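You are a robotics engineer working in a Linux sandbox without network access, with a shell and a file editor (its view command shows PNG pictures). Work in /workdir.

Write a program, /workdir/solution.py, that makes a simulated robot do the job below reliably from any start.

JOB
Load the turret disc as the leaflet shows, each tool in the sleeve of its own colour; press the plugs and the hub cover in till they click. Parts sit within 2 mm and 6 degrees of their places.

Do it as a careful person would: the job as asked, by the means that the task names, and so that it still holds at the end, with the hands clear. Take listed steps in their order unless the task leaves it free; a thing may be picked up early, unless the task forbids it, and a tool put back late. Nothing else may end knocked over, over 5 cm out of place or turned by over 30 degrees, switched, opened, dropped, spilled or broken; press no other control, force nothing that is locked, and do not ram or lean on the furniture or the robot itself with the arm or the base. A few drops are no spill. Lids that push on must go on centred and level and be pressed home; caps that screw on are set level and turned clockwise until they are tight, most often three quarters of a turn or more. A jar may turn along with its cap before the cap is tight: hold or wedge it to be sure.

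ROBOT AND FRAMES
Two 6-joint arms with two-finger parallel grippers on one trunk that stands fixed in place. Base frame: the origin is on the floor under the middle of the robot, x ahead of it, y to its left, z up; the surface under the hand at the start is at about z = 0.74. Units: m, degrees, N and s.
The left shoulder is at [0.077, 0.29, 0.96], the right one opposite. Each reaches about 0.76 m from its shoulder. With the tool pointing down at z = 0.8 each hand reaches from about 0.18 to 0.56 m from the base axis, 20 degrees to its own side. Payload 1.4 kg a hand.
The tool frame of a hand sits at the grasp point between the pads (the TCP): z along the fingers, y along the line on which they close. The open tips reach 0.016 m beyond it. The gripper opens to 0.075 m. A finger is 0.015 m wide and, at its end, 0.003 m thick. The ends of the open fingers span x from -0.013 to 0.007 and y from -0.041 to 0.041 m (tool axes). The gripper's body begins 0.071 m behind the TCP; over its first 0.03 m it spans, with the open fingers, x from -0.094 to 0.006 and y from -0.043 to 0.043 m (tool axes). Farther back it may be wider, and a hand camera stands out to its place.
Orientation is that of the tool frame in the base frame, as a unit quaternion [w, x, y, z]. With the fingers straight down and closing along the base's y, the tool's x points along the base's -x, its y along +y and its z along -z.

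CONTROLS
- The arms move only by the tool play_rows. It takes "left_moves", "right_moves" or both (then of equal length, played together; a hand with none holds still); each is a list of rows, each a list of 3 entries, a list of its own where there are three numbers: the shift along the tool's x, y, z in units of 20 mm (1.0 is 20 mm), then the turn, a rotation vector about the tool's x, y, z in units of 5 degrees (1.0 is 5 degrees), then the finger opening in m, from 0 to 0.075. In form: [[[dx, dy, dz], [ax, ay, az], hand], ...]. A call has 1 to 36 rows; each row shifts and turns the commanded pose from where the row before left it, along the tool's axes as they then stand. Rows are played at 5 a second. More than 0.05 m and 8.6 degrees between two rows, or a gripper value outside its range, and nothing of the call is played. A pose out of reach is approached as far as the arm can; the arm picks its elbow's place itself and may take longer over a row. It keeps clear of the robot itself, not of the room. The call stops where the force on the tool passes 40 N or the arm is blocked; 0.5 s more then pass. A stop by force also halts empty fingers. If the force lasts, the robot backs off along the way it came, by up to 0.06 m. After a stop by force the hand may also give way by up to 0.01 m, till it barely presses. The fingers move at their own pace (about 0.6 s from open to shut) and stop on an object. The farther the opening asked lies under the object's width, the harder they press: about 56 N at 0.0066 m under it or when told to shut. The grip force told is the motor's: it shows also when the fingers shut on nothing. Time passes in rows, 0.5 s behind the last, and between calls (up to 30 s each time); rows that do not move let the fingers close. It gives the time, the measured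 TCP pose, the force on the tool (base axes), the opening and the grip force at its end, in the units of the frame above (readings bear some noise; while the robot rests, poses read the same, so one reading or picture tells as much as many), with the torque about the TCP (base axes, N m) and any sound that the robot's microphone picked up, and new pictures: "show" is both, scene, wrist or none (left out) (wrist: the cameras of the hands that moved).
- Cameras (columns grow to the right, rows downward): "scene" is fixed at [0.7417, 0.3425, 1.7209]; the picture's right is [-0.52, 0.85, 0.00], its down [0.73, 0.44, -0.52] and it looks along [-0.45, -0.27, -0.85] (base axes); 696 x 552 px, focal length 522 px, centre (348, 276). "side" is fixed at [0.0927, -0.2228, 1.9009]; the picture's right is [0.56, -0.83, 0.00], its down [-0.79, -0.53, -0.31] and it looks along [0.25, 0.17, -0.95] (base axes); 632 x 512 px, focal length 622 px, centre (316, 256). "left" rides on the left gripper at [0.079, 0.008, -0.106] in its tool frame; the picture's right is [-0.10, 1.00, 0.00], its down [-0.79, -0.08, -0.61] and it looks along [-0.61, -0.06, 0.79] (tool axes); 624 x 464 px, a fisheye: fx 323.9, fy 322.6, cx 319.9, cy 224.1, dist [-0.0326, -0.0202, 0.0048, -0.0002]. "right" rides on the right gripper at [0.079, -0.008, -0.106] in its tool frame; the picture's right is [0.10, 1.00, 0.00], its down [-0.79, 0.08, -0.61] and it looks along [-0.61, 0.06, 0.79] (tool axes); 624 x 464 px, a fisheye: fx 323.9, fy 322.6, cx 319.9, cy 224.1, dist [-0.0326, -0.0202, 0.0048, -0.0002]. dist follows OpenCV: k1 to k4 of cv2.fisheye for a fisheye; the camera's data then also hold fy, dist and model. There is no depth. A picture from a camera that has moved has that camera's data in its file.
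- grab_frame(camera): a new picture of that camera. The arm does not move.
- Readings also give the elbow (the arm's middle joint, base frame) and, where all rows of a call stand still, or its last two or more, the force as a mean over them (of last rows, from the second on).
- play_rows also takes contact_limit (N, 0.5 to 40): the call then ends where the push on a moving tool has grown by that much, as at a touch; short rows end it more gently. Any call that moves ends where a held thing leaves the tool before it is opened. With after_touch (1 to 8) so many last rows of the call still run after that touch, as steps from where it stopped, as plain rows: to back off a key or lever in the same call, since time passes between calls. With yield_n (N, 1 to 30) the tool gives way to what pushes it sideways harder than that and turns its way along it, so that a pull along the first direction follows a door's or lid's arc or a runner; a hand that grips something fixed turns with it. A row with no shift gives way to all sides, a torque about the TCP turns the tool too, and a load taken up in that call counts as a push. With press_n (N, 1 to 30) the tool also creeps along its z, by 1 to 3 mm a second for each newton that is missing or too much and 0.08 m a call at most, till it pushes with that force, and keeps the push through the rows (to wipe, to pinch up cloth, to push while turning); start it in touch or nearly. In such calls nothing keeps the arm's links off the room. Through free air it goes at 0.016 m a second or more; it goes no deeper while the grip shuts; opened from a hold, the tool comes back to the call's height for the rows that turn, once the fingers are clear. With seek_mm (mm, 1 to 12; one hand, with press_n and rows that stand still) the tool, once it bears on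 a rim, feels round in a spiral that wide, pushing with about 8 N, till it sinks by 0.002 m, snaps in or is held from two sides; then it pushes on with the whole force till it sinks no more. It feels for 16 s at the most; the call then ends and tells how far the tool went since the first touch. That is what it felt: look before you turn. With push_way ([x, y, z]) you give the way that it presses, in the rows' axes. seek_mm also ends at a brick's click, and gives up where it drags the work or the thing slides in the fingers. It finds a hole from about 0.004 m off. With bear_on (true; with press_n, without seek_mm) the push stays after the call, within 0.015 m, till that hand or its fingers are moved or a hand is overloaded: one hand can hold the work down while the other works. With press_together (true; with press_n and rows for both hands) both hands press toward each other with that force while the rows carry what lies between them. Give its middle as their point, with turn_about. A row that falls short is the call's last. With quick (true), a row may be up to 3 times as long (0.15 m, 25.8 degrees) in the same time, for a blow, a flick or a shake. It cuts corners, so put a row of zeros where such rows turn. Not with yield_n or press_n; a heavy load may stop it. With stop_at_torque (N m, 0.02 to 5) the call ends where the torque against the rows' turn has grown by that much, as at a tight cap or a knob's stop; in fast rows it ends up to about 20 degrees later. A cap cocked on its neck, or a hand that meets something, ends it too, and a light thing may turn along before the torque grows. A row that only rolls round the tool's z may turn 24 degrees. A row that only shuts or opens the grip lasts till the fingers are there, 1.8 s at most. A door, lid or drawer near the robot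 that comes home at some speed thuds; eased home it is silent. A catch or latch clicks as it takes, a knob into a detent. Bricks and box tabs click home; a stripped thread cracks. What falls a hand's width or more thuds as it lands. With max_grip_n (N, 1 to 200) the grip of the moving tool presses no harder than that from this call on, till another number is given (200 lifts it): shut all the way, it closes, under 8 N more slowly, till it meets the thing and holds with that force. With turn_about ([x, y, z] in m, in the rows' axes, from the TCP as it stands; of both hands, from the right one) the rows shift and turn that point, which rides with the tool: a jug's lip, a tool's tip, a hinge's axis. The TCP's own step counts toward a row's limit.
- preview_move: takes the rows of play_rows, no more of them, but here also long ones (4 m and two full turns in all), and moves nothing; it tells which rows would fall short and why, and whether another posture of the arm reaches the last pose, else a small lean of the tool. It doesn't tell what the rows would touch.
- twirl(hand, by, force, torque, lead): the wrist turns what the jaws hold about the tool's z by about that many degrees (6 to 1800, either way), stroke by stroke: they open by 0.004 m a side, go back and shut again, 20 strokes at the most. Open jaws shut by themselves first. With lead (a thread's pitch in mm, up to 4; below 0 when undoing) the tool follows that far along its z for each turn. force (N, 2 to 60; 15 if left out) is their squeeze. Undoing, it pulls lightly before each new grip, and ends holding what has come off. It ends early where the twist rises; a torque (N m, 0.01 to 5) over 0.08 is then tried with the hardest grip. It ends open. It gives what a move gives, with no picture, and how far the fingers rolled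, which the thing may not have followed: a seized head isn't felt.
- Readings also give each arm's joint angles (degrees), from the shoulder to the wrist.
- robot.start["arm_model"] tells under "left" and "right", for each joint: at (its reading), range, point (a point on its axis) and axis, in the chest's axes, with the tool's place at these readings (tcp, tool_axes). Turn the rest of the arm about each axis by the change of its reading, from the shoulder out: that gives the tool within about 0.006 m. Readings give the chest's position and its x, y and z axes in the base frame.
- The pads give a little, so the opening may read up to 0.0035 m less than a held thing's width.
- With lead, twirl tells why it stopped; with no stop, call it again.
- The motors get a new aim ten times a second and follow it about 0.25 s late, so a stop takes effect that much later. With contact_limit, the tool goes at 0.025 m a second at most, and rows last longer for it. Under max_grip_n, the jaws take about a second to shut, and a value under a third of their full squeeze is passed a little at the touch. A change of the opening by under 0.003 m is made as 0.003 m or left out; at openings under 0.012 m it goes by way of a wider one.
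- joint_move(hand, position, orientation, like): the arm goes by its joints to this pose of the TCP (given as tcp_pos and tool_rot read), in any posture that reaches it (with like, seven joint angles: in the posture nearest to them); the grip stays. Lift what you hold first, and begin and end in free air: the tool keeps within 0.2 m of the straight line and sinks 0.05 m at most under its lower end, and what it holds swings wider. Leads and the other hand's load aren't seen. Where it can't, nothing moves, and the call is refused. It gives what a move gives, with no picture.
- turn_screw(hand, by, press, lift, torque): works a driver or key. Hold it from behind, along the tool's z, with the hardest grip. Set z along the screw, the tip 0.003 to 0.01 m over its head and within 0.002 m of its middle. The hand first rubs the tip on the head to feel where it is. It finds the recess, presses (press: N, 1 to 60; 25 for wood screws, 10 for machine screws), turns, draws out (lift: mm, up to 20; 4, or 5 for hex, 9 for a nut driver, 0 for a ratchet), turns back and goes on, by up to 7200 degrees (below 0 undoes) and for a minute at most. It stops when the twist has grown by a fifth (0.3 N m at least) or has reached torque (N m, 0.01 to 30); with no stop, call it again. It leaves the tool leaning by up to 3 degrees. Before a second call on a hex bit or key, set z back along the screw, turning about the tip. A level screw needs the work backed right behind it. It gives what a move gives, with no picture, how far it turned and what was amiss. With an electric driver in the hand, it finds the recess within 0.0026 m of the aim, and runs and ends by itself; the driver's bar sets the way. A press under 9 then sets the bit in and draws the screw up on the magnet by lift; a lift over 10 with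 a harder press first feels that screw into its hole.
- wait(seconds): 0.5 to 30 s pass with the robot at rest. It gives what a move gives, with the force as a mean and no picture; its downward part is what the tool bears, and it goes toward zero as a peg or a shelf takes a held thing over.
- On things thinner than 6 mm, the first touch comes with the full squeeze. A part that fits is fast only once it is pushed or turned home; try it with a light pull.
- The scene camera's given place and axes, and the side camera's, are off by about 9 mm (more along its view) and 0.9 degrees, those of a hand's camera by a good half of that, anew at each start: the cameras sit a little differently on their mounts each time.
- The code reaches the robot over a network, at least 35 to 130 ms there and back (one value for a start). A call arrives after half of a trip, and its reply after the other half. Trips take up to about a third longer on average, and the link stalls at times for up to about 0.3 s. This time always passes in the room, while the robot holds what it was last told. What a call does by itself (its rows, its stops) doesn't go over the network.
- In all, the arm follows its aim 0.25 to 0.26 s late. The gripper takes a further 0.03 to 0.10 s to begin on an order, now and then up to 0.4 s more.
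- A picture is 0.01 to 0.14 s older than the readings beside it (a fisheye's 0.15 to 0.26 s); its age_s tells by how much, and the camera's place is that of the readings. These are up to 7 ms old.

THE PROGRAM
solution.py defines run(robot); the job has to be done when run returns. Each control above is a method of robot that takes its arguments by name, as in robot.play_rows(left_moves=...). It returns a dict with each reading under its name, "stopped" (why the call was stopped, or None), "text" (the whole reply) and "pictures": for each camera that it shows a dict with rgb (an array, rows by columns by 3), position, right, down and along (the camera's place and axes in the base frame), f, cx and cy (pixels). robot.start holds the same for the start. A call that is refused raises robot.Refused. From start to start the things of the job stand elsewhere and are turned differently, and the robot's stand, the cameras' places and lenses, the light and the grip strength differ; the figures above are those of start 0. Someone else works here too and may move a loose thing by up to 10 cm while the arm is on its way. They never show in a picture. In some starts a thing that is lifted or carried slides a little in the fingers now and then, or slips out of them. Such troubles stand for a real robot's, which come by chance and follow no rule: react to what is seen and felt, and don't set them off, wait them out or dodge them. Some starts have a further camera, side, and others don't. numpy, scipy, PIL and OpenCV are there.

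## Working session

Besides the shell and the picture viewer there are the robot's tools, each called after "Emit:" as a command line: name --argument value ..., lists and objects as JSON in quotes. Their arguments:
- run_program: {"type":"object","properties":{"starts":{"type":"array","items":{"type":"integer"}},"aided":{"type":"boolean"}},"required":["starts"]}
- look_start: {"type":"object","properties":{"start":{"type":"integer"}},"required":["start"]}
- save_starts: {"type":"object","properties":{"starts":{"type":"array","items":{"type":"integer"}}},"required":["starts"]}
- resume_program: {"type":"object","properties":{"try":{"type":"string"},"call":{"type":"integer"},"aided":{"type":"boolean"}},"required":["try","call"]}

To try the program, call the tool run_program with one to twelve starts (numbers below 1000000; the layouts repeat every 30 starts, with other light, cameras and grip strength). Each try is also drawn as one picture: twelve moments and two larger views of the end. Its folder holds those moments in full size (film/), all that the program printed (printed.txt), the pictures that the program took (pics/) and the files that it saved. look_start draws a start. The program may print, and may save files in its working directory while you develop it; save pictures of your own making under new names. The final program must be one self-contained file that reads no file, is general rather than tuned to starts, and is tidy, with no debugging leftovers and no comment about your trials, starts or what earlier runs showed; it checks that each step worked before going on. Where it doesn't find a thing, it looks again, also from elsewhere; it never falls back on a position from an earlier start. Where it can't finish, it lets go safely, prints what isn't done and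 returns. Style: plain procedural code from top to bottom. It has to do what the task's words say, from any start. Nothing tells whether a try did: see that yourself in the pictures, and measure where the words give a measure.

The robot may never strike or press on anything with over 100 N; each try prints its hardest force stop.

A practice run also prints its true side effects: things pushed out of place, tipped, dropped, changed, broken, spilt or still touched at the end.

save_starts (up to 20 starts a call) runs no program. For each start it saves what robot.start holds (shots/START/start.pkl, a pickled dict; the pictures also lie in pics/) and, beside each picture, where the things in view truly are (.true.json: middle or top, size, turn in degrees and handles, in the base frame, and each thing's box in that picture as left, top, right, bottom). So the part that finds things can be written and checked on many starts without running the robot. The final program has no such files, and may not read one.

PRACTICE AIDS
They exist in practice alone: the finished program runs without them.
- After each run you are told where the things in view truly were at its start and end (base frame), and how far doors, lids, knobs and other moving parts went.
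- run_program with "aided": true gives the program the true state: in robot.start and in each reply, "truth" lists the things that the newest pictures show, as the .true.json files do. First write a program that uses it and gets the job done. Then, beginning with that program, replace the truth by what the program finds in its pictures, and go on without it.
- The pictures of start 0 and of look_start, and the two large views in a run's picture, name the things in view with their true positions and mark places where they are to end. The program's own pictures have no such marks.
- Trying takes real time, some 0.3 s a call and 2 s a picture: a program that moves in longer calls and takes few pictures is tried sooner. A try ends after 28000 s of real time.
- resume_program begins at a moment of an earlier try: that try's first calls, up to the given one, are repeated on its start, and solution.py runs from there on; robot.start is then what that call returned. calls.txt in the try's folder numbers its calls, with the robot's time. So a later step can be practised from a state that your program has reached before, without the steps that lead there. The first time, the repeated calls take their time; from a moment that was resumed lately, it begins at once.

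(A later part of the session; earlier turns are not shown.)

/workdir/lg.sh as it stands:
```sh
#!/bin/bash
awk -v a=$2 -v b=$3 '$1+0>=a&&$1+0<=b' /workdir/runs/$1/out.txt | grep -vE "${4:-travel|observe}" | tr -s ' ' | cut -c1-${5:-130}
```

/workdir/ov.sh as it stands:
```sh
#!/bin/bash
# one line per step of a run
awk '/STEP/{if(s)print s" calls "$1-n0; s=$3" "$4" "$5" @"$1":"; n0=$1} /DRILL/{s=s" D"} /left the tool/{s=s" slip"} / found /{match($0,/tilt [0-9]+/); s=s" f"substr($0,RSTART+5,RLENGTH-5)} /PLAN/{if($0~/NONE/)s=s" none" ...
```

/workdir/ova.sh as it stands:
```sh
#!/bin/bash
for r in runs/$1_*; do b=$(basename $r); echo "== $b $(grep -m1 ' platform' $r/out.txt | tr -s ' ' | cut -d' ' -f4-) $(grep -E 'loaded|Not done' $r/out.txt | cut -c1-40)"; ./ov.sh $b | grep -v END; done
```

Emit:
run_program --starts '[154,155,156,157,158,159,160,161,162,163,164,165]'

```text
start 154: the program ran to its end; ended at 1156 s after 647 calls; force stops 0; side effects: none; picture: runs/040_start154/film.png
truly, at the start (base frame, m): tool holder middle [0.388, 0.396, 0.775], turned 51.0 degrees; red reducing sleeve middle [0.328, -0.376, 0.758], turned -95.0 degrees; spotting drill middle [0.547, -0.443, 0.786], turned -89.0 degrees; tool holder middle [0.634, 0.227, 0.775], turned 19.0 degrees; blue reducing sleeve middle [0.306, -0.257, 0.758], turned -110.0 degrees; twist drill middle [0.544, -0.281, 0.798], turned -89.0 degrees; tool holder middle [0.369, 0.054, 0.775], turned 76.0 degrees; green reducing sleeve middle [0.639, -0.287, 0.758], turned 155.0 degrees; reamer middle [0.546, -0.389, 0.794], turned -89.0 degrees; tool holder middle [0.36, 0.278, 0.775], turned 2.0 degrees; white reducing sleeve middle [0.564, -0.53, 0.758], turned -32.0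 degrees; countersink middle [0.43, -0.372, 0.782], turned 158.0 degrees; tool holder middle [0.33, 0.192, 0.775], turned -102.0 degrees; orange reducing sleeve middle [0.425, -0.223, 0.758], turned -48.0 degrees; bar stop middle [0.402, -0.425, 0.778], turned 107.0 degrees; blanking plug middle [0.621, 0.132, 0.753], turned 149.0 degrees
truly, at the end (base frame, m): tool holder middle [0.565, -0.05, 0.799], turned 0.0 degrees; red reducing sleeve middle [0.395, -0.05, 0.826], turned -35.0 degrees; spotting drill middle [0.395, -0.05, 0.849], turned -31.0 degrees; tool holder middle [0.48, 0.035, 0.799], turned 90.0 degrees; blue reducing sleeve middle [0.42, -0.11, 0.826], turned -95.0 degrees; twist drill middle [0.42, -0.11, 0.86], turned -73.0 degrees; tool holder middle [0.42, -0.11, 0.799], turned -136.0 degrees; green reducing sleeve middle [0.54, -0.11, 0.826], turned 170.0 degrees; reamer middle [0.54, -0.11, 0.856], turned -45.0 degrees; tool holder middle [0.395, -0.05, 0.799], turned -180.0 degrees; white reducing sleeve middle [0.565, -0.05, 0.826], turned 14.0 degrees; countersink middle [0.565, -0.05, 0.848], turned -141.0 degrees; tool holder middle [0.54, -0.11, 0.799], turned -45.0 degrees; orange reducing sleeve middle [0.48, 0.035, 0.826], turned -13.0 degrees; bar stop middle [0.48, 0.035, 0.844], turned 168.0 degrees; blanking plug middle [0.48, -0.135, 0.802], turned 86.0 degrees

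start 155: the program ran to its end; ended at 926 s after 529 calls; force stops 0; side effects: none; picture: runs/040_start155/film.png
truly, at the start (base frame, m): tool holder middle [0.319, 0.076, 0.775], turned -174.0 degrees; red reducing sleeve middle [0.57, -0.5, 0.758], turned 39.0 degrees; spotting drill middle [0.487, -0.486, 0.786], turned -90.0 degrees; tool holder middle [0.651, 0.155, 0.775], turned -113.0 degrees; blue reducing sleeve middle [0.278, -0.246, 0.758], turned 119.0 degrees; twist drill middle [0.486, -0.324, 0.798], turned -90.0 degrees; tool holder middle [0.363, 0.378, 0.775], turned 32.0 degrees; green reducing sleeve middle [0.554, -0.281, 0.758], turned -178.0 degrees; reamer middle [0.487, -0.432, 0.794], turned -90.0 degrees; tool holder middle [0.549, 0.037, 0.775], turned 138.0 degrees; white reducing sleeve middle [0.248, -0.323, 0.758], turned -168.0 degrees; countersink middle [0.57, -0.576, 0.782], turned -27.0 degrees; tool holder middle [0.571, 0.341, 0.775], turned -83.0 degrees; orange reducing sleeve middle [0.582, -0.186, 0.758], turned 28.0 degrees; bar stop middle [0.244, -0.076, 0.778], turned 133.0 degrees; blanking plug middle [0.303, -0.002, 0.753], turned -178.0 degrees
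truly, at the end (base frame, m): tool holder middle [0.515, -0.1, 0.799], turned 0.0 degrees; red reducing sleeve middle [0.345, -0.1, 0.826], turned 85.0 degrees; spotting drill middle [0.345, -0.1, 0.849], turned -29.0 degrees; tool holder middle [0.345, -0.1, 0.799], turned 180.0 degrees; blue reducing sleeve middle [0.37, -0.16, 0.826], turned 120.0 degrees; twist drill middle [0.37, -0.16, 0.86], turned -75.0 degrees; tool holder middle [0.49, -0.16, 0.799], turned -45.0 degrees; green reducing sleeve middle [0.49, -0.16, 0.826], turned -164.0 degrees; reamer middle [0.49, -0.16, 0.856], turned -59.0 degrees; tool holder middle [0.43, -0.015, 0.799], turned 90.0 degrees; white reducing sleeve middle [0.515, -0.1, 0.826], turned -78.0 degrees; countersink middle [0.515, -0.1, 0.848], turned 19.0 degrees; tool holder middle [0.37, -0.16, 0.799], turned -135.0 degrees; orange reducing sleeve middle [0.43, -0.015, 0.826], turned 58.0 degrees; bar stop middle [0.43, -0.015, 0.844], turned 118.0 degrees; blanking plug middle [0.49, -0.04, 0.802], turned -178.0 degrees

start 156: the program ran to its end; ended at 965 s after 524 calls; force stops 0; side effects: none; picture: runs/040_start156/film.png
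truly, at the start (base frame, m): tool holder middle [0.441, 0.581, 0.775], turned 169.0 degrees; red reducing sleeve middle [0.288, -0.275, 0.758], turned 27.0 degrees; spotting drill middle [0.44, -0.308, 0.786], turned -90.0 degrees; tool holder middle [0.457, 0.397, 0.781], turned -179.0 degrees; blue reducing sleeve middle [0.332, -0.091, 0.758], turned -35.0 degrees; twist drill middle [0.44, -0.146, 0.798], turned -90.0 degrees; tool holder middle [0.231, 0.25, 0.775], turned 128.0 degrees; green reducing sleeve middle [0.317, -0.183, 0.758], turned -69.0 degrees; reamer middle [0.44, -0.254, 0.794], turned -90.0 degrees; tool holder middle [0.23, 0.509, 0.775], turned 139.0 degrees; white reducing sleeve middle [0.255, -0.048, 0.758], turned -68.0 degrees; countersink middle [0.266, -0.111, 0.782], turned -28.0 degrees; tool holder middle [0.271, 0.591, 0.775], turned -35.0 degrees; orange reducing sleeve middle [0.238, 0.009, 0.758], turned 94.0 degrees; bar stop middle [0.505, -0.282, 0.778], turned 114.0 degrees; blanking plug middle [0.189, 0.161, 0.753], turned 179.0 degrees
truly, at the end (base frame, m): tool holder middle [0.44, 0.04, 0.799], turned -45.0 degrees; red reducing sleeve middle [0.295, 0.1, 0.826], turned 79.0 degrees; spotting drill middle [0.295, 0.1, 0.849], turned -29.0 degrees; tool holder middle [0.295, 0.1, 0.799], turned 180.0 degrees; blue reducing sleeve middle [0.32, 0.04, 0.826], turned -1.0 degrees; twist drill middle [0.32, 0.04, 0.86], turned -60.0 degrees; tool holder middle [0.38, 0.185, 0.799], turned 90.0 degrees; green reducing sleeve middle [0.44, 0.04, 0.826], turned -52.0 degrees; reamer middle [0.44, 0.04, 0.856], turned -46.0 degrees; tool holder middle [0.465, 0.1, 0.799], turned 0.0 degrees; white reducing sleeve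 middle [0.465, 0.101, 0.826], turned -34.0 degrees; countersink middle [0.465, 0.101, 0.848], turned 6.0 degrees; tool holder middle [0.32, 0.04, 0.799], turned -135.0 degrees; orange reducing sleeve middle [0.38, 0.185, 0.826], turned 173.0 degrees; bar stop middle [0.38, 0.185, 0.844], turned -139.0 degrees; blanking plug middle [0.32, 0.16, 0.802], turned 153.0 degrees

start 157: the program ran to its end; ended at 945 s after 530 calls; force stops 0; side effects: none; picture: runs/040_start157/film.png
truly, at the start (base frame, m): tool holder middle [0.595, 0.166, 0.775], turned 146.0 degrees; red reducing sleeve middle [0.588, -0.497, 0.758], turned -136.0 degrees; spotting drill middle [0.49, -0.508, 0.786], turned -90.0 degrees; tool holder middle [0.288, 0.328, 0.775], turned -27.0 degrees; blue reducing sleeve middle [0.402, -0.582, 0.755], turned -174.0 degrees; twist drill middle [0.49, -0.346, 0.798], turned -90.0 degrees; tool holder middle [0.458, 0.115, 0.781], turned 174.0 degrees; green reducing sleeve middle [0.321, -0.439, 0.758], turned -19.0 degrees; reamer middle [0.49, -0.454, 0.794], turned -90.0 degrees; tool holder middle [0.319, 0.008, 0.775], turned -102.0 degrees; white reducing sleeve middle [0.582, -0.176, 0.758], turned 157.0 degrees; countersink middle [0.624, -0.35, 0.782], turned -150.0 degrees; tool holder middle [0.608, 0.28, 0.775], turned 160.0 degrees; orange reducing sleeve middle [0.505, -0.599, 0.758], turned 142.0 degrees; bar stop middle [0.374, -0.418, 0.778], turned -86.0 degrees; blanking plug middle [0.54, 0.016, 0.753], turned 61.0 degrees
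truly, at the end (base frame, m): tool holder middle [0.345, -0.1, 0.799], turned -180.0 degrees; red reducing sleeve middle [0.345, -0.1, 0.826], turned -91.0 degrees; spotting drill middle [0.345, -0.1, 0.849], turned -30.0 degrees; tool holder middle [0.49, -0.16, 0.799], turned -45.0 degrees; blue reducing sleeve middle [0.37, -0.16, 0.826], turned -29.0 degrees; twist drill middle [0.37, -0.16, 0.86], turned -60.0 degrees; tool holder middle [0.37, -0.16, 0.799], turned -134.0 degrees; green reducing sleeve middle [0.49, -0.16, 0.826], turned 116.0 degrees; reamer middle [0.49, -0.16, 0.856], turned -60.0 degrees; tool holder middle [0.515, -0.1, 0.799], turned 0.0 degrees; white reducing sleeve middle [0.515, -0.1, 0.826], turned -172.0 degrees; countersink middle [0.515, -0.1, 0.848], turned -120.0 degrees; tool holder middle [0.43, -0.015, 0.799], turned 90.0 degrees; orange reducing sleeve middle [0.43, -0.015, 0.826], turned -146.0 degrees; bar stop middle [0.43, -0.015, 0.844], turned -26.0 degrees; blanking plug middle [0.43, -0.185, 0.802], turned 32.0 degrees

start 158: the program ran to its end; ended at 895 s after 529 calls; force stops 0; side effects: none; picture: runs/040_start158/film.png
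truly, at the start (base frame, m): tool holder middle [0.521, 0.237, 0.775], turned 143.0 degrees; red reducing sleeve middle [0.477, -0.263, 0.758], turned -72.0 degrees; spotting drill middle [0.428, -0.341, 0.786], turned -91.0 degrees; tool holder middle [0.456, 0.469, 0.775], turned 166.0 degrees; blue reducing sleeve middle [0.286, -0.357, 0.758], turned 29.0 degrees; twist drill middle [0.429, -0.179, 0.798], turned -91.0 degrees; tool holder middle [0.42, 0.221, 0.781], turned -168.0 degrees; green reducing sleeve middle [0.202, -0.101, 0.758], turned -51.0 degrees; reamer middle [0.428, -0.287, 0.794], turned -91.0 degrees; tool holder middle [0.282, 0.473, 0.775], turned 109.0 degrees; white reducing sleeve middle [0.52, -0.182, 0.758], turned -117.0 degrees; countersink middle [0.491, 0.158, 0.782], turned 84.0 degrees; tool holder middle [0.588, 0.318, 0.775], turned 21.0 degrees; orange reducing sleeve middle [0.495, -0.111, 0.758], turned 112.0 degrees; bar stop middle [0.203, -0.011, 0.778], turned -96.0 degrees; blanking plug middle [0.187, 0.06, 0.753], turned -2.0 degrees
truly, at the end (base frame, m): tool holder middle [0.38, 0.135, 0.799], turned 91.0 degrees; red reducing sleeve middle [0.295, 0.05, 0.826], turned -28.0 degrees; spotting drill middle [0.295, 0.05, 0.849], turned -15.0 degrees; tool holder middle [0.44, -0.01, 0.799], turned -45.0 degrees; blue reducing sleeve middle [0.32, -0.01, 0.826], turned 88.0 degrees; twist drill middle [0.32, -0.01, 0.86], turned -60.0 degrees; tool holder middle [0.32, -0.01, 0.799], turned -136.0 degrees; green reducing sleeve middle [0.44, -0.01, 0.826], turned 54.0 degrees; reamer middle [0.44, -0.01, 0.856], turned -60.0 degrees; tool holder middle [0.465, 0.05, 0.799], turned 0.0 degrees; white reducing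 sleeve middle [0.465, 0.05, 0.826], turned -87.0 degrees; countersink middle [0.465, 0.05, 0.848], turned 38.0 degrees; tool holder middle [0.295, 0.05, 0.799], turned 180.0 degrees; orange reducing sleeve middle [0.38, 0.135, 0.826], turned 144.0 degrees; bar stop middle [0.38, 0.135, 0.844], turned -97.0 degrees; blanking plug middle [0.32, 0.11, 0.802], turned -33.0 degrees

start 159: the program ran to its end; ended at 913 s after 516 calls; force stops 0; side effects: none; picture: runs/040_start159/film.png
truly, at the start (base frame, m): tool holder middle [0.312, 0.351, 0.775], turned -90.0 degrees; red reducing sleeve middle [0.361, -0.173, 0.758], turned -145.0 degrees; spotting drill middle [0.526, -0.449, 0.786], turned -88.0 degrees; tool holder middle [0.571, 0.222, 0.775], turned 57.0 degrees; blue reducing sleeve middle [0.268, -0.106, 0.758], turned -150.0 degrees; twist drill middle [0.521, -0.287, 0.798], turned -88.0 degrees; tool holder middle [0.594, 0.327, 0.775], turned 179.0 degrees; green reducing sleeve middle [0.584, 0.027, 0.758], turned -125.0 degrees; reamer middle [0.525, -0.395, 0.794], turned -88.0 degrees; tool holder middle [0.608, 0.399, 0.775], turned -33.0 degrees; white reducing sleeve middle [0.56, -0.494, 0.758], turned -85.0 degrees; countersink middle [0.243, -0.205, 0.782], turned 155.0 degrees; tool holder middle [0.447, 0.467, 0.775], turned 168.0 degrees; orange reducing sleeve middle [0.42, -0.481, 0.758], turned -148.0 degrees; bar stop middle [0.581, -0.081, 0.778], turned 149.0 degrees; blanking plug middle [0.344, 0.223, 0.753], turned 179.0 degrees
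truly, at the end (base frame, m): tool holder middle [0.37, -0.06, 0.799], turned -135.0 degrees; red reducing sleeve middle [0.345, 0.0, 0.826], turned -131.0 degrees; spotting drill middle [0.345, 0.0, 0.849], turned -29.0 degrees; tool holder middle [0.515, 0.0, 0.799], turned 0.0 degrees; blue reducing sleeve middle [0.37, -0.06, 0.826], turned -150.0 degrees; twist drill middle [0.37, -0.06, 0.86], turned -45.0 degrees; tool holder middle [0.43, 0.085, 0.799], turned 90.0 degrees; green reducing sleeve middle [0.49, -0.06, 0.826], turned -168.0 degrees; reamer middle [0.49, -0.06, 0.856], turned -45.0 degrees; tool holder middle [0.345, 0.0, 0.799], turned 180.0 degrees; white reducing sleeve middle [0.515, 0.0, 0.826], turned -25.0 degrees; countersink middle [0.515, 0.0, 0.848], turned -160.0 degrees; tool holder middle [0.49, -0.06, 0.799], turned -45.0 degrees; orange reducing sleeve middle [0.43, 0.085, 0.826], turned -102.0 degrees; bar stop middle [0.431, 0.085, 0.844], turned 165.0 degrees; blanking plug middle [0.49, 0.06, 0.802], turned 164.0 degrees

start 160: the program ran to its end; ended at 1005 s after 582 calls; force stops 0; side effects: none; picture: runs/040_start160/film.png
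truly, at the start (base frame, m): tool holder middle [0.265, 0.161, 0.775], turned -99.0 degrees; red reducing sleeve middle [0.587, 0.068, 0.758], turned 16.0 degrees; spotting drill middle [0.497, -0.319, 0.786], turned -88.0 degrees; tool holder middle [0.62, 0.43, 0.775], turned -107.0 degrees; blue reducing sleeve middle [0.36, -0.377, 0.758], turned 73.0 degrees; twist drill middle [0.493, -0.157, 0.798], turned -88.0 degrees; tool holder middle [0.319, 0.35, 0.775], turned 59.0 degrees; green reducing sleeve middle [0.535, -0.151, 0.758], turned 43.0 degrees; reamer middle [0.496, -0.265, 0.794], turned -88.0 degrees; tool holder middle [0.257, 0.525, 0.775], turned -87.0 degrees; white reducing sleeve middle [0.549, -0.031, 0.758], turned -61.0 degrees; countersink middle [0.242, 0.049, 0.782], turned -35.0 degrees; tool holder middle [0.378, 0.578, 0.775], turned 40.0 degrees; orange reducing sleeve middle [0.389, -0.101, 0.758], turned -169.0 degrees; bar stop middle [0.318, -0.075, 0.778], turned 160.0 degrees; blanking plug middle [0.606, 0.338, 0.753], turned -71.0 degrees
truly, at the end (base frame, m): tool holder middle [0.37, 0.04, 0.799], turned -135.0 degrees; red reducing sleeve middle [0.345, 0.1, 0.826], turned 3.0 degrees; spotting drill middle [0.345, 0.1, 0.849], turned -30.0 degrees; tool holder middle [0.345, 0.1, 0.799], turned 180.0 degrees; blue reducing sleeve middle [0.37, 0.04, 0.826], turned 135.0 degrees; twist drill middle [0.369, 0.04, 0.86], turned -60.0 degrees; tool holder middle [0.49, 0.04, 0.799], turned -47.0 degrees; green reducing sleeve middle [0.49, 0.04, 0.826], turned 120.0 degrees; reamer middle [0.49, 0.04, 0.856], turned -60.0 degrees; tool holder middle [0.43, 0.185, 0.799], turned 90.0 degrees; white reducing sleeve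 middle [0.515, 0.1, 0.826], turned -74.0 degrees; countersink middle [0.515, 0.1, 0.848], turned -3.0 degrees; tool holder middle [0.515, 0.1, 0.799], turned 0.0 degrees; orange reducing sleeve middle [0.43, 0.185, 0.826], turned 177.0 degrees; bar stop middle [0.43, 0.185, 0.844], turned -154.0 degrees; blanking plug middle [0.37, 0.16, 0.802], turned -99.0 degrees

start 161: the program ran to its end; ended at 1189 s after 624 calls; force stops 0; side effects: none; picture: runs/040_start161/film.png
truly, at the start (base frame, m): tool holder middle [0.395, 0.237, 0.775], turned -99.0 degrees; red reducing sleeve middle [0.331, -0.335, 0.758], turned -53.0 degrees; spotting drill middle [0.54, -0.458, 0.786], turned -90.0 degrees; tool holder middle [0.34, 0.369, 0.775], turned 52.0 degrees; blue reducing sleeve middle [0.594, -0.4, 0.758], turned -150.0 degrees; twist drill middle [0.54, -0.296, 0.798], turned -90.0 degrees; tool holder middle [0.375, 0.158, 0.775], turned -10.0 degrees; green reducing sleeve middle [0.297, -0.057, 0.758], turned 43.0 degrees; reamer middle [0.54, -0.404, 0.794], turned -90.0 degrees; tool holder middle [0.431, 0.398, 0.775], turned -116.0 degrees; white reducing sleeve middle [0.405, -0.267, 0.758], turned 2.0 degrees; countersink middle [0.487, -0.183, 0.782], turned -37.0 degrees; tool holder middle [0.624, 0.141, 0.775], turned 78.0 degrees; orange reducing sleeve middle [0.602, -0.512, 0.758], turned -73.0 degrees; bar stop middle [0.346, -0.266, 0.778], turned -176.0 degrees; blanking plug middle [0.347, 0.053, 0.753], turned -105.0 degrees
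truly, at the end (base frame, m): tool holder middle [0.42, -0.11, 0.799], turned -135.0 degrees; red reducing sleeve middle [0.395, -0.05, 0.826], turned -9.0 degrees; spotting drill middle [0.395, -0.05, 0.849], turned -30.0 degrees; tool holder middle [0.54, -0.11, 0.799], turned -44.0 degrees; blue reducing sleeve middle [0.42, -0.11, 0.826], turned -106.0 degrees; twist drill middle [0.42, -0.11, 0.86], turned -57.0 degrees; tool holder middle [0.565, -0.05, 0.799], turned 0.0 degrees; green reducing sleeve middle [0.54, -0.11, 0.826], turned 42.0 degrees; reamer middle [0.54, -0.11, 0.856], turned -45.0 degrees; tool holder middle [0.48, 0.035, 0.799], turned 90.0 degrees; white reducing sleeve middle [0.565, -0.049, 0.826], turned 11.0 degrees; countersink middle [0.565, -0.049, 0.848], turned -83.0 degrees; tool holder middle [0.395, -0.05, 0.799], turned -180.0 degrees; orange reducing sleeve middle [0.48, 0.035, 0.826], turned 43.0 degrees; bar stop middle [0.48, 0.035, 0.844], turned -147.0 degrees; blanking plug middle [0.54, 0.01, 0.802], turned -91.0 degrees

start 162: the program ran to its end; ended at 920 s after 506 calls; force stops 0; side effects: none; picture: runs/040_start162/film.png
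truly, at the start (base frame, m): tool holder middle [0.468, 0.488, 0.775], turned 133.0 degrees; red reducing sleeve middle [0.553, -0.138, 0.758], turned -177.0 degrees; spotting drill middle [0.49, -0.358, 0.786], turned -90.0 degrees; tool holder middle [0.573, 0.335, 0.775], turned -74.0 degrees; blue reducing sleeve middle [0.405, -0.434, 0.758], turned -4.0 degrees; twist drill middle [0.49, -0.196, 0.798], turned -90.0 degrees; tool holder middle [0.672, 0.402, 0.775], turned -138.0 degrees; green reducing sleeve middle [0.332, -0.386, 0.758], turned 108.0 degrees; reamer middle [0.49, -0.304, 0.794], turned -90.0 degrees; tool holder middle [0.296, 0.197, 0.775], turned -103.0 degrees; white reducing sleeve middle [0.555, -0.369, 0.758], turned -106.0 degrees; countersink middle [0.591, -0.228, 0.782], turned -20.0 degrees; tool holder middle [0.413, 0.285, 0.781], turned -176.0 degrees; orange reducing sleeve middle [0.366, -0.317, 0.758], turned 104.0 degrees; bar stop middle [0.298, -0.055, 0.778], turned -167.0 degrees; blanking plug middle [0.304, 0.337, 0.753], turned -33.0 degrees
truly, at the end (base frame, m): tool holder middle [0.49, -0.01, 0.799], turned -45.0 degrees; red reducing sleeve middle [0.345, 0.05, 0.826], turned -148.0 degrees; spotting drill middle [0.345, 0.05, 0.849], turned -28.0 degrees; tool holder middle [0.43, 0.135, 0.799], turned 89.0 degrees; blue reducing sleeve middle [0.37, -0.01, 0.826], turned 70.0 degrees; twist drill middle [0.37, -0.01, 0.86], turned -60.0 degrees; tool holder middle [0.345, 0.05, 0.799], turned 180.0 degrees; green reducing sleeve middle [0.49, -0.01, 0.826], turned 152.0 degrees; reamer middle [0.49, -0.01, 0.856], turned -60.0 degrees; tool holder middle [0.515, 0.05, 0.799], turned 1.0 degrees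; white reducing sleeve middle [0.515, 0.05, 0.826], turned -51.0 degrees; countersink middle [0.515, 0.05, 0.848], turned 25.0 degrees; tool holder middle [0.37, -0.01, 0.799], turned -135.0 degrees; orange reducing sleeve middle [0.43, 0.135, 0.826], turned 147.0 degrees; bar stop middle [0.43, 0.135, 0.844], turned -123.0 degrees; blanking plug middle [0.49, 0.11, 0.802], turned -64.0 degrees

start 163: the program ran to its end; ended at 876 s after 505 calls; force stops 1, the hardest at 40 N; side effects: none; picture: runs/040_start163/film.png
truly, at the start (base frame, m): tool holder middle [0.523, 0.124, 0.775], turned 173.0 degrees; red reducing sleeve middle [0.307, -0.347, 0.758], turned -164.0 degrees; spotting drill middle [0.44, -0.458, 0.786], turned -90.0 degrees; tool holder middle [0.54, 0.337, 0.775], turned 134.0 degrees; blue reducing sleeve middle [0.266, -0.236, 0.758], turned 164.0 degrees; twist drill middle [0.44, -0.296, 0.798], turned -90.0 degrees; tool holder middle [0.619, 0.234, 0.775], turned 166.0 degrees; green reducing sleeve middle [0.21, -0.089, 0.758], turned -29.0 degrees; reamer middle [0.44, -0.404, 0.794], turned -90.0 degrees; tool holder middle [0.247, 0.323, 0.775], turned -138.0 degrees; white reducing sleeve middle [0.542, -0.355, 0.758], turned 32.0 degrees; countersink middle [0.544, -0.245, 0.782], turned -92.0 degrees; tool holder middle [0.374, 0.24, 0.781], turned -180.0 degrees; orange reducing sleeve middle [0.323, -0.285, 0.758], turned -98.0 degrees; bar stop middle [0.538, -0.156, 0.778], turned -158.0 degrees; blanking plug middle [0.211, 0.174, 0.753], turned -5.0 degrees
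truly, at the end (base frame, m): tool holder middle [0.38, 0.035, 0.799], turned 90.0 degrees; red reducing sleeve middle [0.295, -0.05, 0.826], turned -103.0 degrees; spotting drill middle [0.295, -0.05, 0.849], turned -12.0 degrees; tool holder middle [0.465, -0.05, 0.799], turned 0.0 degrees; blue reducing sleeve middle [0.32, -0.11, 0.826], turned -180.0 degrees; twist drill middle [0.32, -0.11, 0.86], turned -60.0 degrees; tool holder middle [0.295, -0.05, 0.799], turned -180.0 degrees; green reducing sleeve middle [0.44, -0.11, 0.826], turned -28.0 degrees; reamer middle [0.44, -0.11, 0.856], turned -59.0 degrees; tool holder middle [0.44, -0.11, 0.799], turned -45.0 degrees; white reducing sleeve middle [0.465, -0.05, 0.826], turned 79.0 degrees; countersink middle [0.465, -0.05, 0.848], turned -60.0 degrees; tool holder middle [0.32, -0.11, 0.799], turned -135.0 degrees; orange reducing sleeve middle [0.38, 0.035, 0.826], turned -52.0 degrees; bar stop middle [0.38, 0.035, 0.844], turned -126.0 degrees; blanking plug middle [0.44, 0.01, 0.802], turned -105.0 degrees

start 164: the program ran to its end; ended at 841 s after 473 calls; force stops 0; side effects: none; picture: runs/040_start164/film.png
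truly, at the start (base frame, m): tool holder middle [0.264, 0.23, 0.775], turned -49.0 degrees; red reducing sleeve middle [0.53, -0.096, 0.758], turned 121.0 degrees; spotting drill middle [0.453, -0.355, 0.786], turned -88.0 degrees; tool holder middle [0.445, 0.294, 0.781], turned -177.0 degrees; blue reducing sleeve middle [0.261, -0.26, 0.758], turned -64.0 degrees; twist drill middle [0.447, -0.193, 0.798], turned -88.0 degrees; tool holder middle [0.538, 0.308, 0.775], turned -146.0 degrees; green reducing sleeve middle [0.414, -0.449, 0.758], turned 37.0 degrees; reamer middle [0.451, -0.301, 0.794], turned -88.0 degrees; tool holder middle [0.279, 0.315, 0.775], turned 173.0 degrees; white reducing sleeve middle [0.28, -0.31, 0.758], turned 88.0 degrees; countersink middle [0.449, -0.068, 0.782], turned 150.0 degrees; tool holder middle [0.373, 0.29, 0.781], turned -177.0 degrees; orange reducing sleeve middle [0.349, -0.306, 0.758], turned 71.0 degrees; bar stop middle [0.633, -0.301, 0.778], turned 81.0 degrees; blanking plug middle [0.247, 0.405, 0.753], turned 64.0 degrees
truly, at the end (base frame, m): tool holder middle [0.465, 0.05, 0.799], turned 0.0 degrees; red reducing sleeve middle [0.295, 0.05, 0.826], turned 150.0 degrees; spotting drill middle [0.295, 0.05, 0.849], turned -31.0 degrees; tool holder middle [0.295, 0.05, 0.799], turned -180.0 degrees; blue reducing sleeve middle [0.32, -0.01, 0.826], turned -21.0 degrees; twist drill middle [0.32, -0.01, 0.86], turned -45.0 degrees; tool holder middle [0.32, -0.01, 0.799], turned -135.0 degrees; green reducing sleeve middle [0.44, -0.01, 0.826], turned 96.0 degrees; reamer middle [0.44, -0.01, 0.856], turned -45.0 degrees; tool holder middle [0.44, -0.01, 0.799], turned -45.0 degrees; white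 reducing sleeve middle [0.465, 0.05, 0.826], turned 72.0 degrees; countersink middle [0.465, 0.05, 0.848], turned 164.0 degrees; tool holder middle [0.38, 0.135, 0.799], turned 90.0 degrees; orange reducing sleeve middle [0.38, 0.135, 0.826], turned 129.0 degrees; bar stop middle [0.38, 0.135, 0.844], turned 140.0 degrees; blanking plug middle [0.44, 0.11, 0.802], turned 3.0 degrees

start 165: the program ran to its end; ended at 913 s after 523 calls; force stops 0; side effects: none; picture: runs/040_start165/film.png
truly, at the start (base frame, m): tool holder middle [0.262, 0.352, 0.775], turned 94.0 degrees; red reducing sleeve middle [0.544, -0.076, 0.758], turned -89.0 degrees; spotting drill middle [0.473, -0.344, 0.786], turned -85.0 degrees; tool holder middle [0.524, 0.295, 0.775], turned -113.0 degrees; blue reducing sleeve middle [0.299, -0.107, 0.758], turned -84.0 degrees; twist drill middle [0.459, -0.182, 0.798], turned -85.0 degrees; tool holder middle [0.518, 0.222, 0.775], turned 77.0 degrees; green reducing sleeve middle [0.523, 0.094, 0.758], turned 45.0 degrees; reamer middle [0.468, -0.29, 0.794], turned -85.0 degrees; tool holder middle [0.253, 0.462, 0.775], turned -41.0 degrees; white reducing sleeve middle [0.299, -0.367, 0.758], turned -10.0 degrees; countersink middle [0.575, -0.42, 0.782], turned -80.0 degrees; tool holder middle [0.349, 0.302, 0.781], turned 176.0 degrees; orange reducing sleeve middle [0.495, -0.13, 0.758], turned -96.0 degrees; bar stop middle [0.513, 0.037, 0.778], turned -21.0 degrees; blanking plug middle [0.213, 0.271, 0.753], turned -167.0 degrees
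truly, at the end (base frame, m): tool holder middle [0.465, 0.05, 0.799], turned 0.0 degrees; red reducing sleeve middle [0.295, 0.05, 0.826], turned -73.0 degrees; spotting drill middle [0.295, 0.05, 0.849], turned -30.0 degrees; tool holder middle [0.32, -0.01, 0.799], turned -135.0 degrees; blue reducing sleeve middle [0.32, -0.01, 0.826], turned -98.0 degrees; twist drill middle [0.32, -0.01, 0.86], turned -45.0 degrees; tool holder middle [0.38, 0.135, 0.799], turned 90.0 degrees; green reducing sleeve middle [0.44, -0.01, 0.826], turned 77.0 degrees; reamer middle [0.44, -0.01, 0.856], turned -45.0 degrees; tool holder middle [0.44, -0.01, 0.799], turned -45.0 degrees; white reducing sleeve middle [0.465, 0.05, 0.826], turned 67.0 degrees; countersink middle [0.465, 0.05, 0.848], turned -17.0 degrees; tool holder middle [0.295, 0.05, 0.799], turned 180.0 degrees; orange reducing sleeve middle [0.38, 0.135, 0.826], turned -33.0 degrees; bar stop middle [0.38, 0.135, 0.844], turned -48.0 degrees; blanking plug middle [0.38, -0.035, 0.802], turned -104.0 degrees
```

```bash
cd /workdir; ./ova.sh 040; python st.py '040_*'; grep -c "snap" runs/040_*/out.txt | tr '\n' ' '; ./lg.sh 040_start163 0 600 | grep -B8 -A6 "stopped in row" | cut -c1-200
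```

```text
== 040_start154 (-14.9 4.1) 0.48 The turret disc is loaded.
2 plug 2 @69: S S P calls 59
5 holder 3 @221: S slip f90 c f90 S P calls 69
== 040_start155 (-1.0 0.8) 0.40 The turret disc is loaded.
1 plug 5 @45: P f0 P calls 36
== 040_start156 (-1.0 -1.5) 0.67 The turret disc is loaded.
13 red sleeve @333: P f0 P calls 36
== 040_start157 (-1.7 3.0) 0.45 The turret disc is loaded.
 f82 calls 22
== 040_start158 (1.7 1.0) 0.59 The turret disc is loaded.
== 040_start159 (-20.6 1.3) 0.40 The turret disc is loaded.
8 holder 0 @237: P P calls 38
== 040_start160 (-10.5 -0.0) 0.44 The turret disc is loaded.
0 cover None @22: S P f0 P calls 55
3 plug 7 @128: P P calls 34
12 orange sleeve @400: P P calls 37
== 040_start161 (-0.3 3.3) 0.46 The turret disc is loaded.
12 orange sleeve @370: P slip f82 c f82 P slip f82 c f82 none shove f82 c f82 P calls 100
== 040_start162 (-2.5 1.3) 0.39 The turret disc is loaded.
== 040_start163 (15.7 -5.0) 0.65 The turret disc is loaded.
6 holder 1 @197: P STOP calls 27
== 040_start164 (-7.9 -1.6) 0.64 The turret disc is loaded.
== 040_start165 (0.9 -3.4) 0.62 The turret disc is loaded.
press 154 22,30,10,26 | 155 22,30,30,22 | 156 14,22,22,22 | 157 22,30,22,22 | 158 22,14,22,22 | 159 22,22,14,22 | 160 22,22,22,30 | 161 22,22,26,22 | 162 22,22,30,22 | 163 22,14,22,22 | 164 14,22,22,30 | 165 22,30,22,10
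cover 12 [(1, 12)]
plug 36 [(1, 29), (2, 7)]
holder 60 [(1, 58), (2, 1), (3, 1)]
white sleeve 12 [(1, 12)]
green sleeve 12 [(1, 12)]
blue sleeve 12 [(1, 12)]
orange sleeve 12 [(1, 11), (2, 1)]
red sleeve 12 [(1, 11), (3, 1)]
white tool 12 [(1, 10), (2, 2)]
orange tool 12 [(1, 12)]
green tool 12 [(1, 11), (2, 1)]
red tool 12 [(1, 12)]
blue tool 12 [(1, 11), (2, 1)]
slips {'holder': 1, 'orange sleeve': 2}
[]
cover          max|off| [0.9 0.5 0.8 1.2 1.3 0. ] min share 0.79 col 0.50
plug           max|off| [1.2 1.2 1.2 1.8 1.6 0. ] min share 0.72 col 0.79
holder         max|off| [1.  0.6 1.6 0.6 1.2 0.9] min share 0.68 col 0.44
white sleeve   max|off| [0.3 0.4 0.2 0.4 0.5 0. ] min share 0.57 col 0.67
green sleeve   max|off| [0.5 0.5 0.5 0.4 0.4 0. ] min share 0.75 col 0.79
blue sleeve    max|off| [0.4 0.2 2.1 0.2 0.7 0. ] min share 0.69 col 0.57
orange sleeve  max|off| [0.3 0.4 0.6 0.3 0.4 0. ] min share 0.74 col 0.72
red sleeve     max|off| [0.4 0.2 0.6 0.3 0.4 0. ] min share 0.74 col 0.85
white tool     max|off| [0.5 0.4 1.2 0.7 0.6 0. ] min share 0.49 col 0.16
orange tool    max|off| [0.3 0.4 1.1 0.4 0.7 0. ] min share 0.70 col 0.45
green tool     max|off| [0.7 0.4 2.2 0.4 0.6 0. ] min share 0.64 col 0.14
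red tool       max|off| [0.3 0.2 0.7 0.3 0.4 0. ] min share 0.58 col 0.01
blue tool      max|off| [0.6 0.7 0.9 0.5 0.4 0. ] min share 0.61 col 0.41
runs/040_start154/out.txt:4 runs/040_start155/out.txt:4 runs/040_start156/out.txt:4 runs/040_start157/out.txt:4 runs/040_start158/out.txt:4 runs/040_start159/out.txt:4 runs/040_start160/out.txt:4 runs/040_start161/out.txt:4 runs/040_start162/out.txt:4 runs/040_start163/out.txt:4 runs/040_start164/out.txt:4 runs/040_start165/out.txt:4  202 confirm holder (0.0 -0.3 -0.1) 0.44 0.76
 203 confirm holder (-0.0 -0.1 -0.0) 0.47 0.77
 205 down (0.3 -0.2 1.6)
 208 shut (0.0 -0.6 0.0) width 44.0
 211 grip (-0.5 -0.3 0.4) [0.1 -0.6 -0.2] 0.88 
 213 grip (-0.3 -0.2 0.2) [-0.1 0.3 0.1] 0.86 
 217 dip (0.1 -0.2 3.9) (-0.2 -1.1 -4.3)
 218 slide (0.0 -1.5 12.3)
 219 ! stopped in row 5 (left hand): the force on the tool passed its limit at 40 N (the readings are from after the stop); the co
 221 slide (0.2 -1.7 -1.2)
 224 seated? (-0.3 0.5 -0.4) [-0.3 -0.0 0.0] 0.74 0.48
 224 STEP 7 holder 6 sim 437 real 590 cpu 55
 226 PLAN holder 6 left c0.8 lean14 j456 -39,2,13>-44,-11,-49 gap8 at (536.1 137.9 740.3)
 228 confirm holder (-0.2 -0.1 -0.1) 0.78 0.79
 229 confirm holder (0.1 -0.1 -0.2) 0.72 0.78
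```

```bash
cd /workdir; ls start0/pics v | head -80 | tr '\n' ' '; ls runs/040_start163/film runs/040_start163/pics | head -30 | tr '\n' ' '
```

```text
start0/pics: 000_left.json 000_left.png 000_right.json 000_right.png 000_scene.json 000_scene.png 000_side.json 000_side.png  v: a.png a.txt b.txt d26.pkl l.png m.png m1.png m2.png m3.png m4.png mon.txt sol_test.py solution_032.py src_025 src_027 src_028 src_030 src_031 src_032 src_033 src_034 src_035 src_036 src_039 src_040 t17a.txt t17b.txt t18a.txt t18b.txt t65.txt t66.txt runs/040_start163/film: 00_0s.png 01_25s.png 02_88s.png 03_112s.png 04_164s.png 05_209s.png 06_296s.png 07_366s.png 08_503s.png 09_619s.png 10_805s.png 11_876s.png  runs/040_start163/pics: 000_left.json 000_left.png 000_right.json 000_right.png 000_scene.json 000_scene.png 000_side.json 000_side.png 004_left.json 004_left.png 005_left.json 005_left.png 006_left.json 006_left.png 008_left.json 
```

View /workdir/runs/040_start163/film.png

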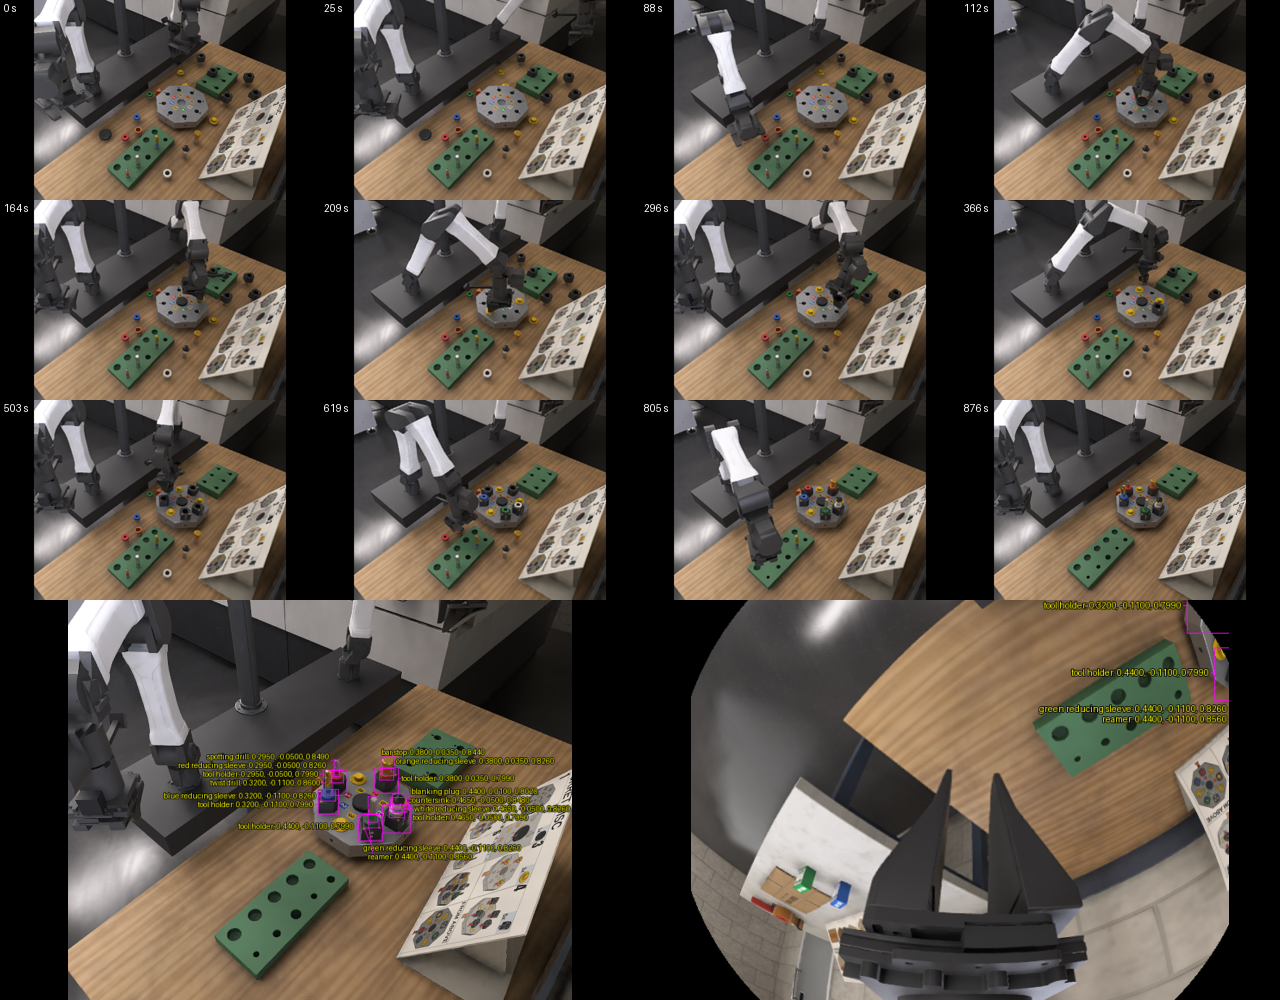

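```bash
cd /workdir; export OMP_NUM_THREADS=1 OPENBLAS_NUM_THREADS=1; grep -n -i "leaflet" src/c_shapes.py src/f_find.py | head; sed -n 1,200p src/c_shapes.py | sed -n 60,168p
```

```text
src/c_shapes.py:17:# The kinds of part in the leaflet's order, and how high a seated one's foot is over the disc's face (m).
src/c_shapes.py:95:    shapes["leaflet"] = shape(solid("paper", sheet, 10))
src/f_find.py:48:    turn = 0.15 if thing["kind"] in ("holder", "rack", "leaflet") or slant(thing["pose"]) > 0.2 else 1e-4
src/f_find.py:69:    """Finds the two racks and the leaflet in a region, or finds them anew if they have shifted."""
src/f_find.py:71:    for name, widest in (("tool rack", 90), ("holder rack", 90), ("leaflet", 40)):
src/f_find.py:99:        is_over(thing, place) for thing in job["fixtures"] if thing["name"] == "leaflet")

def dot(colour, across, z, at=(0, 0)):
    return rod(colour, across, z - 0.5, z + 0.05, at)


def shape(*solids, unmarked=("any", "steel", "black")):
    """Solids that belong together. The unmarked colours are left out when the shape is searched for."""
    whole = {key: np.concatenate([s[key] for s in solids]) for key in ("corners", "points", "pieces", "faces")}
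    middle = (whole["corners"].min(0) + whole["corners"].max(0)) / 2
    return dict(whole, solids=solids, middle=middle, radius=np.linalg.norm(whole["corners"] - middle, axis=1).max(),
                unmarked=unmarked, area=sum(s["radius"] ** 2 * 2 for s in solids if COLOURS[s["colour"]] not in unmarked),
                balance=np.average([s["middle"] for s in solids], 0, [s["volume"] for s in solids]),
                middles=np.array([s["middle"] for s in solids]), radii=np.array([s["radius"] for s in solids]))


def make_shapes():
    """The shapes of the things on the table, by name."""
    shapes = {}
    places, outline = STATIONS[:, :2, 3] * 1000, ring(8, np.pi / 8) * 127.3
    shapes["disc"] = shape(
        prism("steel", outline, 18, 59.9, 6), prism("grey", outline, 59.5, 60, 6), rod("dark", 150, 0, 18), dot("any", 40.7, 60),
        *[block(colour, (x - 8.6, x + 9.3), (y - 8.4, y + 8.4), (59.5, 60.9)) for colour, (x, y) in zip(LABELS, places * 47 / 85)],
        *[dot("black", 20.2, 60, at) for at in places], *[dot("black", 6, 60, at) for at in places * 1.2],
        unmarked=("any", "steel", "black", "grey", "dark"))
    shapes["table"] = shape(block("wood", (-232, 472), (-650, 650), (-30, 0), 500))
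    shapes["platform"] = shape(block("dark", (-200, 165), (-430, 430), (60, 120), 10),
                               *[rod("dark", 100, 120, 260, (60, y)) for y in (-300, 300)])
    shapes["pointer"] = shape(prism("orange", [(-123, 0), (-149.8, 14.4), (-149.8, -14.4)], 0, 52),
                              block("dark", (-140, -70), (-14, 14), (0, 4)))
    shapes["tool rack"] = shape(block("rack", (-56, 56), (-131, 131), (0, 28), 8),
                                *[dot("any", 26, 28, at[:2]) for at in SOCKETS["sleeve"][1]],
                                *[dot("any", 18, 28, at[:2]) for at in SOCKETS["tool"][1]])
    shapes["holder rack"] = shape(block("rack", (-67.7, 67.7), (-107.7, 107.7), (0, 42), 8),
                                  *[dot("black", 21, 42, at[:2]) for at in SOCKETS["holder"][1]])
    sheet = [(x + back, y, z) for x, z in ((0, 3), (151, 263)) for y in (-210, 210) for back in (0, 3)]
    shapes["leaflet"] = shape(solid("paper", sheet, 10))
    shapes["cover"] = shape(rod("dark", 39.5, 0, 8), turned("dark", (54, 8), (54, 20), (50, 22)))
    shapes["plug"] = shape(rod("yellow", 20, 0, 12), rod("yellow", 41.8, 12, 15), turned("yellow", (22, 15), (22, 25.5), (19, 27)))
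    shapes["holder"] = shape(
        rod("steel", 20, 0, 36), rod("steel", 5.5, 30, 36, (17, 0)), dot("black", 26, 70),
        prism("dark", [(x, y * side) for x, y in ((21.9, 21.9), (-12.5, 21.9), (-21.9, 12.5)) for side in (1, -1)], 36, 70),
        dot("gold", 6.3, 70, (17, 16.7)), dot("gold", 6.3, 70, (17, -16.7)), unmarked=("steel", "black", "gold"))
    heads = dict(white=[rod("steel", 16, 58, 64), turned("fluted", (24, 64), (27.8, 71), (1, 85))],
                 orange=[rod("steel", 20, 58, 62), turned("gold", (27.5, 62), (27.5, 74.5), (24.5, 76))],
                 green=[rod("steel", 14.2, 58, 99)],
                 red=[turned("steel", (10, 58), (10, 79), (1, 85.5))],
                 blue=[rod("steel", 12, 58, 61.5), turned("gold", (11.3, 61.5), (11.3, 104), (1, 107.5))])
    for colour, shank in SHANKS.items():
        shapes[colour + " sleeve"] = shape(rod("steel", 24.6, 0, 26), rod(colour, 31.8, 26, 36), dot("any", shank + 0.5, 36))
        band = rod("cream" if colour == "white" else colour, shank + 0.2, 44, 58)
        shapes[colour + " tool"] = shape(rod("steel", shank, 0, 44), band, *heads[colour])
    return shapes


def make_finger(side):
    """A finger in the tool's axes, with its pad at y = 0."""
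    tip = [(6.3, 0, 15.8), (6.3, 3.1, 15.8), (-3.8, 0, 15.1), (-3.8, 3.1, 15.1), (-9.6, 0, 10.4)]
    waist = [(6.3, 0, -10.2), (6.3, 7.6, -10.2), (-26.2, 0.35, -10.2), (-26.2, 4, -10.2)]
    root = [(6.3, 0, -58.2), (6.3, 27.4, -58.2), (-88.7, 8.4, -58.2), (-88.7, 25, -58.2)]
    return shape(solid("dark", np.array(tip + waist) * [1, side, 1], 1.5), solid("dark", np.array(waist + root) * [1, side, 1]),
                 block("dark", (-90, 6.3), (0, 28 * side), (-72, -58), 50))


SHAPES = make_shapes()
FINGERS = {side: make_finger(side) for side in (1, -1)}
PALM = shape(block("dark", (-94, 7), (-48, 48), (-101, -58), 20), rod("dark", 62, -195, -101, (-44, 0)))


def make_thing(name, place):
    return dict(name=name, kind=name.split()[-1], shape=SHAPES[name], pose=place, done=False)


def without(things, absent):
    return [thing for thing in things if not any(thing is each for each in absent)]


def room_round(disc):
    """What stands fixed: the table that bears the disc, the robot's platform and the disc's pointer."""
    return [make_thing("table", disc), make_thing("platform", pose([0, 0, TABLE])), make_thing("pointer", disc)]


def gripper(tool, width):
    return [dict(name="finger", shape=FINGERS[side], pose=tool @ pose([0, side * width / 2, 0])) for side in (1, -1)] + [
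        dict(name="palm", shape=PALM, pose=tool)]


def toward(rays, offsets, radii):
    """For each ray and ball, whether the ray meets it."""
    return rays @ offsets.T > np.where((offsets ** 2).sum(-1) > radii ** 2, np.sqrt(np.abs((offsets ** 2).sum(-1) - radii ** 2)), -9)


def trace(eye, rays, things):
    """For rays from one point: how far they go, the colour they meet and the index of the thing."""
    nearness, colour, owner = np.full(len(rays), 0.1), np.zeros(len(rays), int), np.full(len(rays), -1)
    middles = np.array([carry(thing["pose"], thing["shape"]["middle"]) for thing in things])
    meets = toward(rays, middles - eye, np.array([thing["shape"]["radius"] for thing in things]))
    for k in np.nonzero(meets.any(0))[0]:
        form, place, chosen = things[k]["shape"], things[k]["pose"], np.nonzero(meets[:, k])[0]
        start, ways = (eye - place[:3, 3]) @ place[:3, :3], rays[chosen] @ place[:3, :3]
        near = toward(ways, form["middles"] - start, form["radii"])
        for j in np.nonzero(near.any(0))[0]:
            planes, index = form["solids"][j]["planes"], chosen[near[:, j]]
            outside = planes[:, :3] @ start + planes[:, 3]
            if outside.max() > 0:
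                crossing = -(planes[:, :3] / (outside[:, None] + 1e-12)) @ ways[near[:, j]].T
                enter = crossing[outside > 0].min(0)
                hit = enter > np.maximum(crossing[outside <= 0].max(0), nearness[index])
                nearness[index[hit]], colour[index[hit]], owner[index[hit]] = enter[hit], form["solids"][j]["colour"], k
    return 1 / nearness, colour, owner
```

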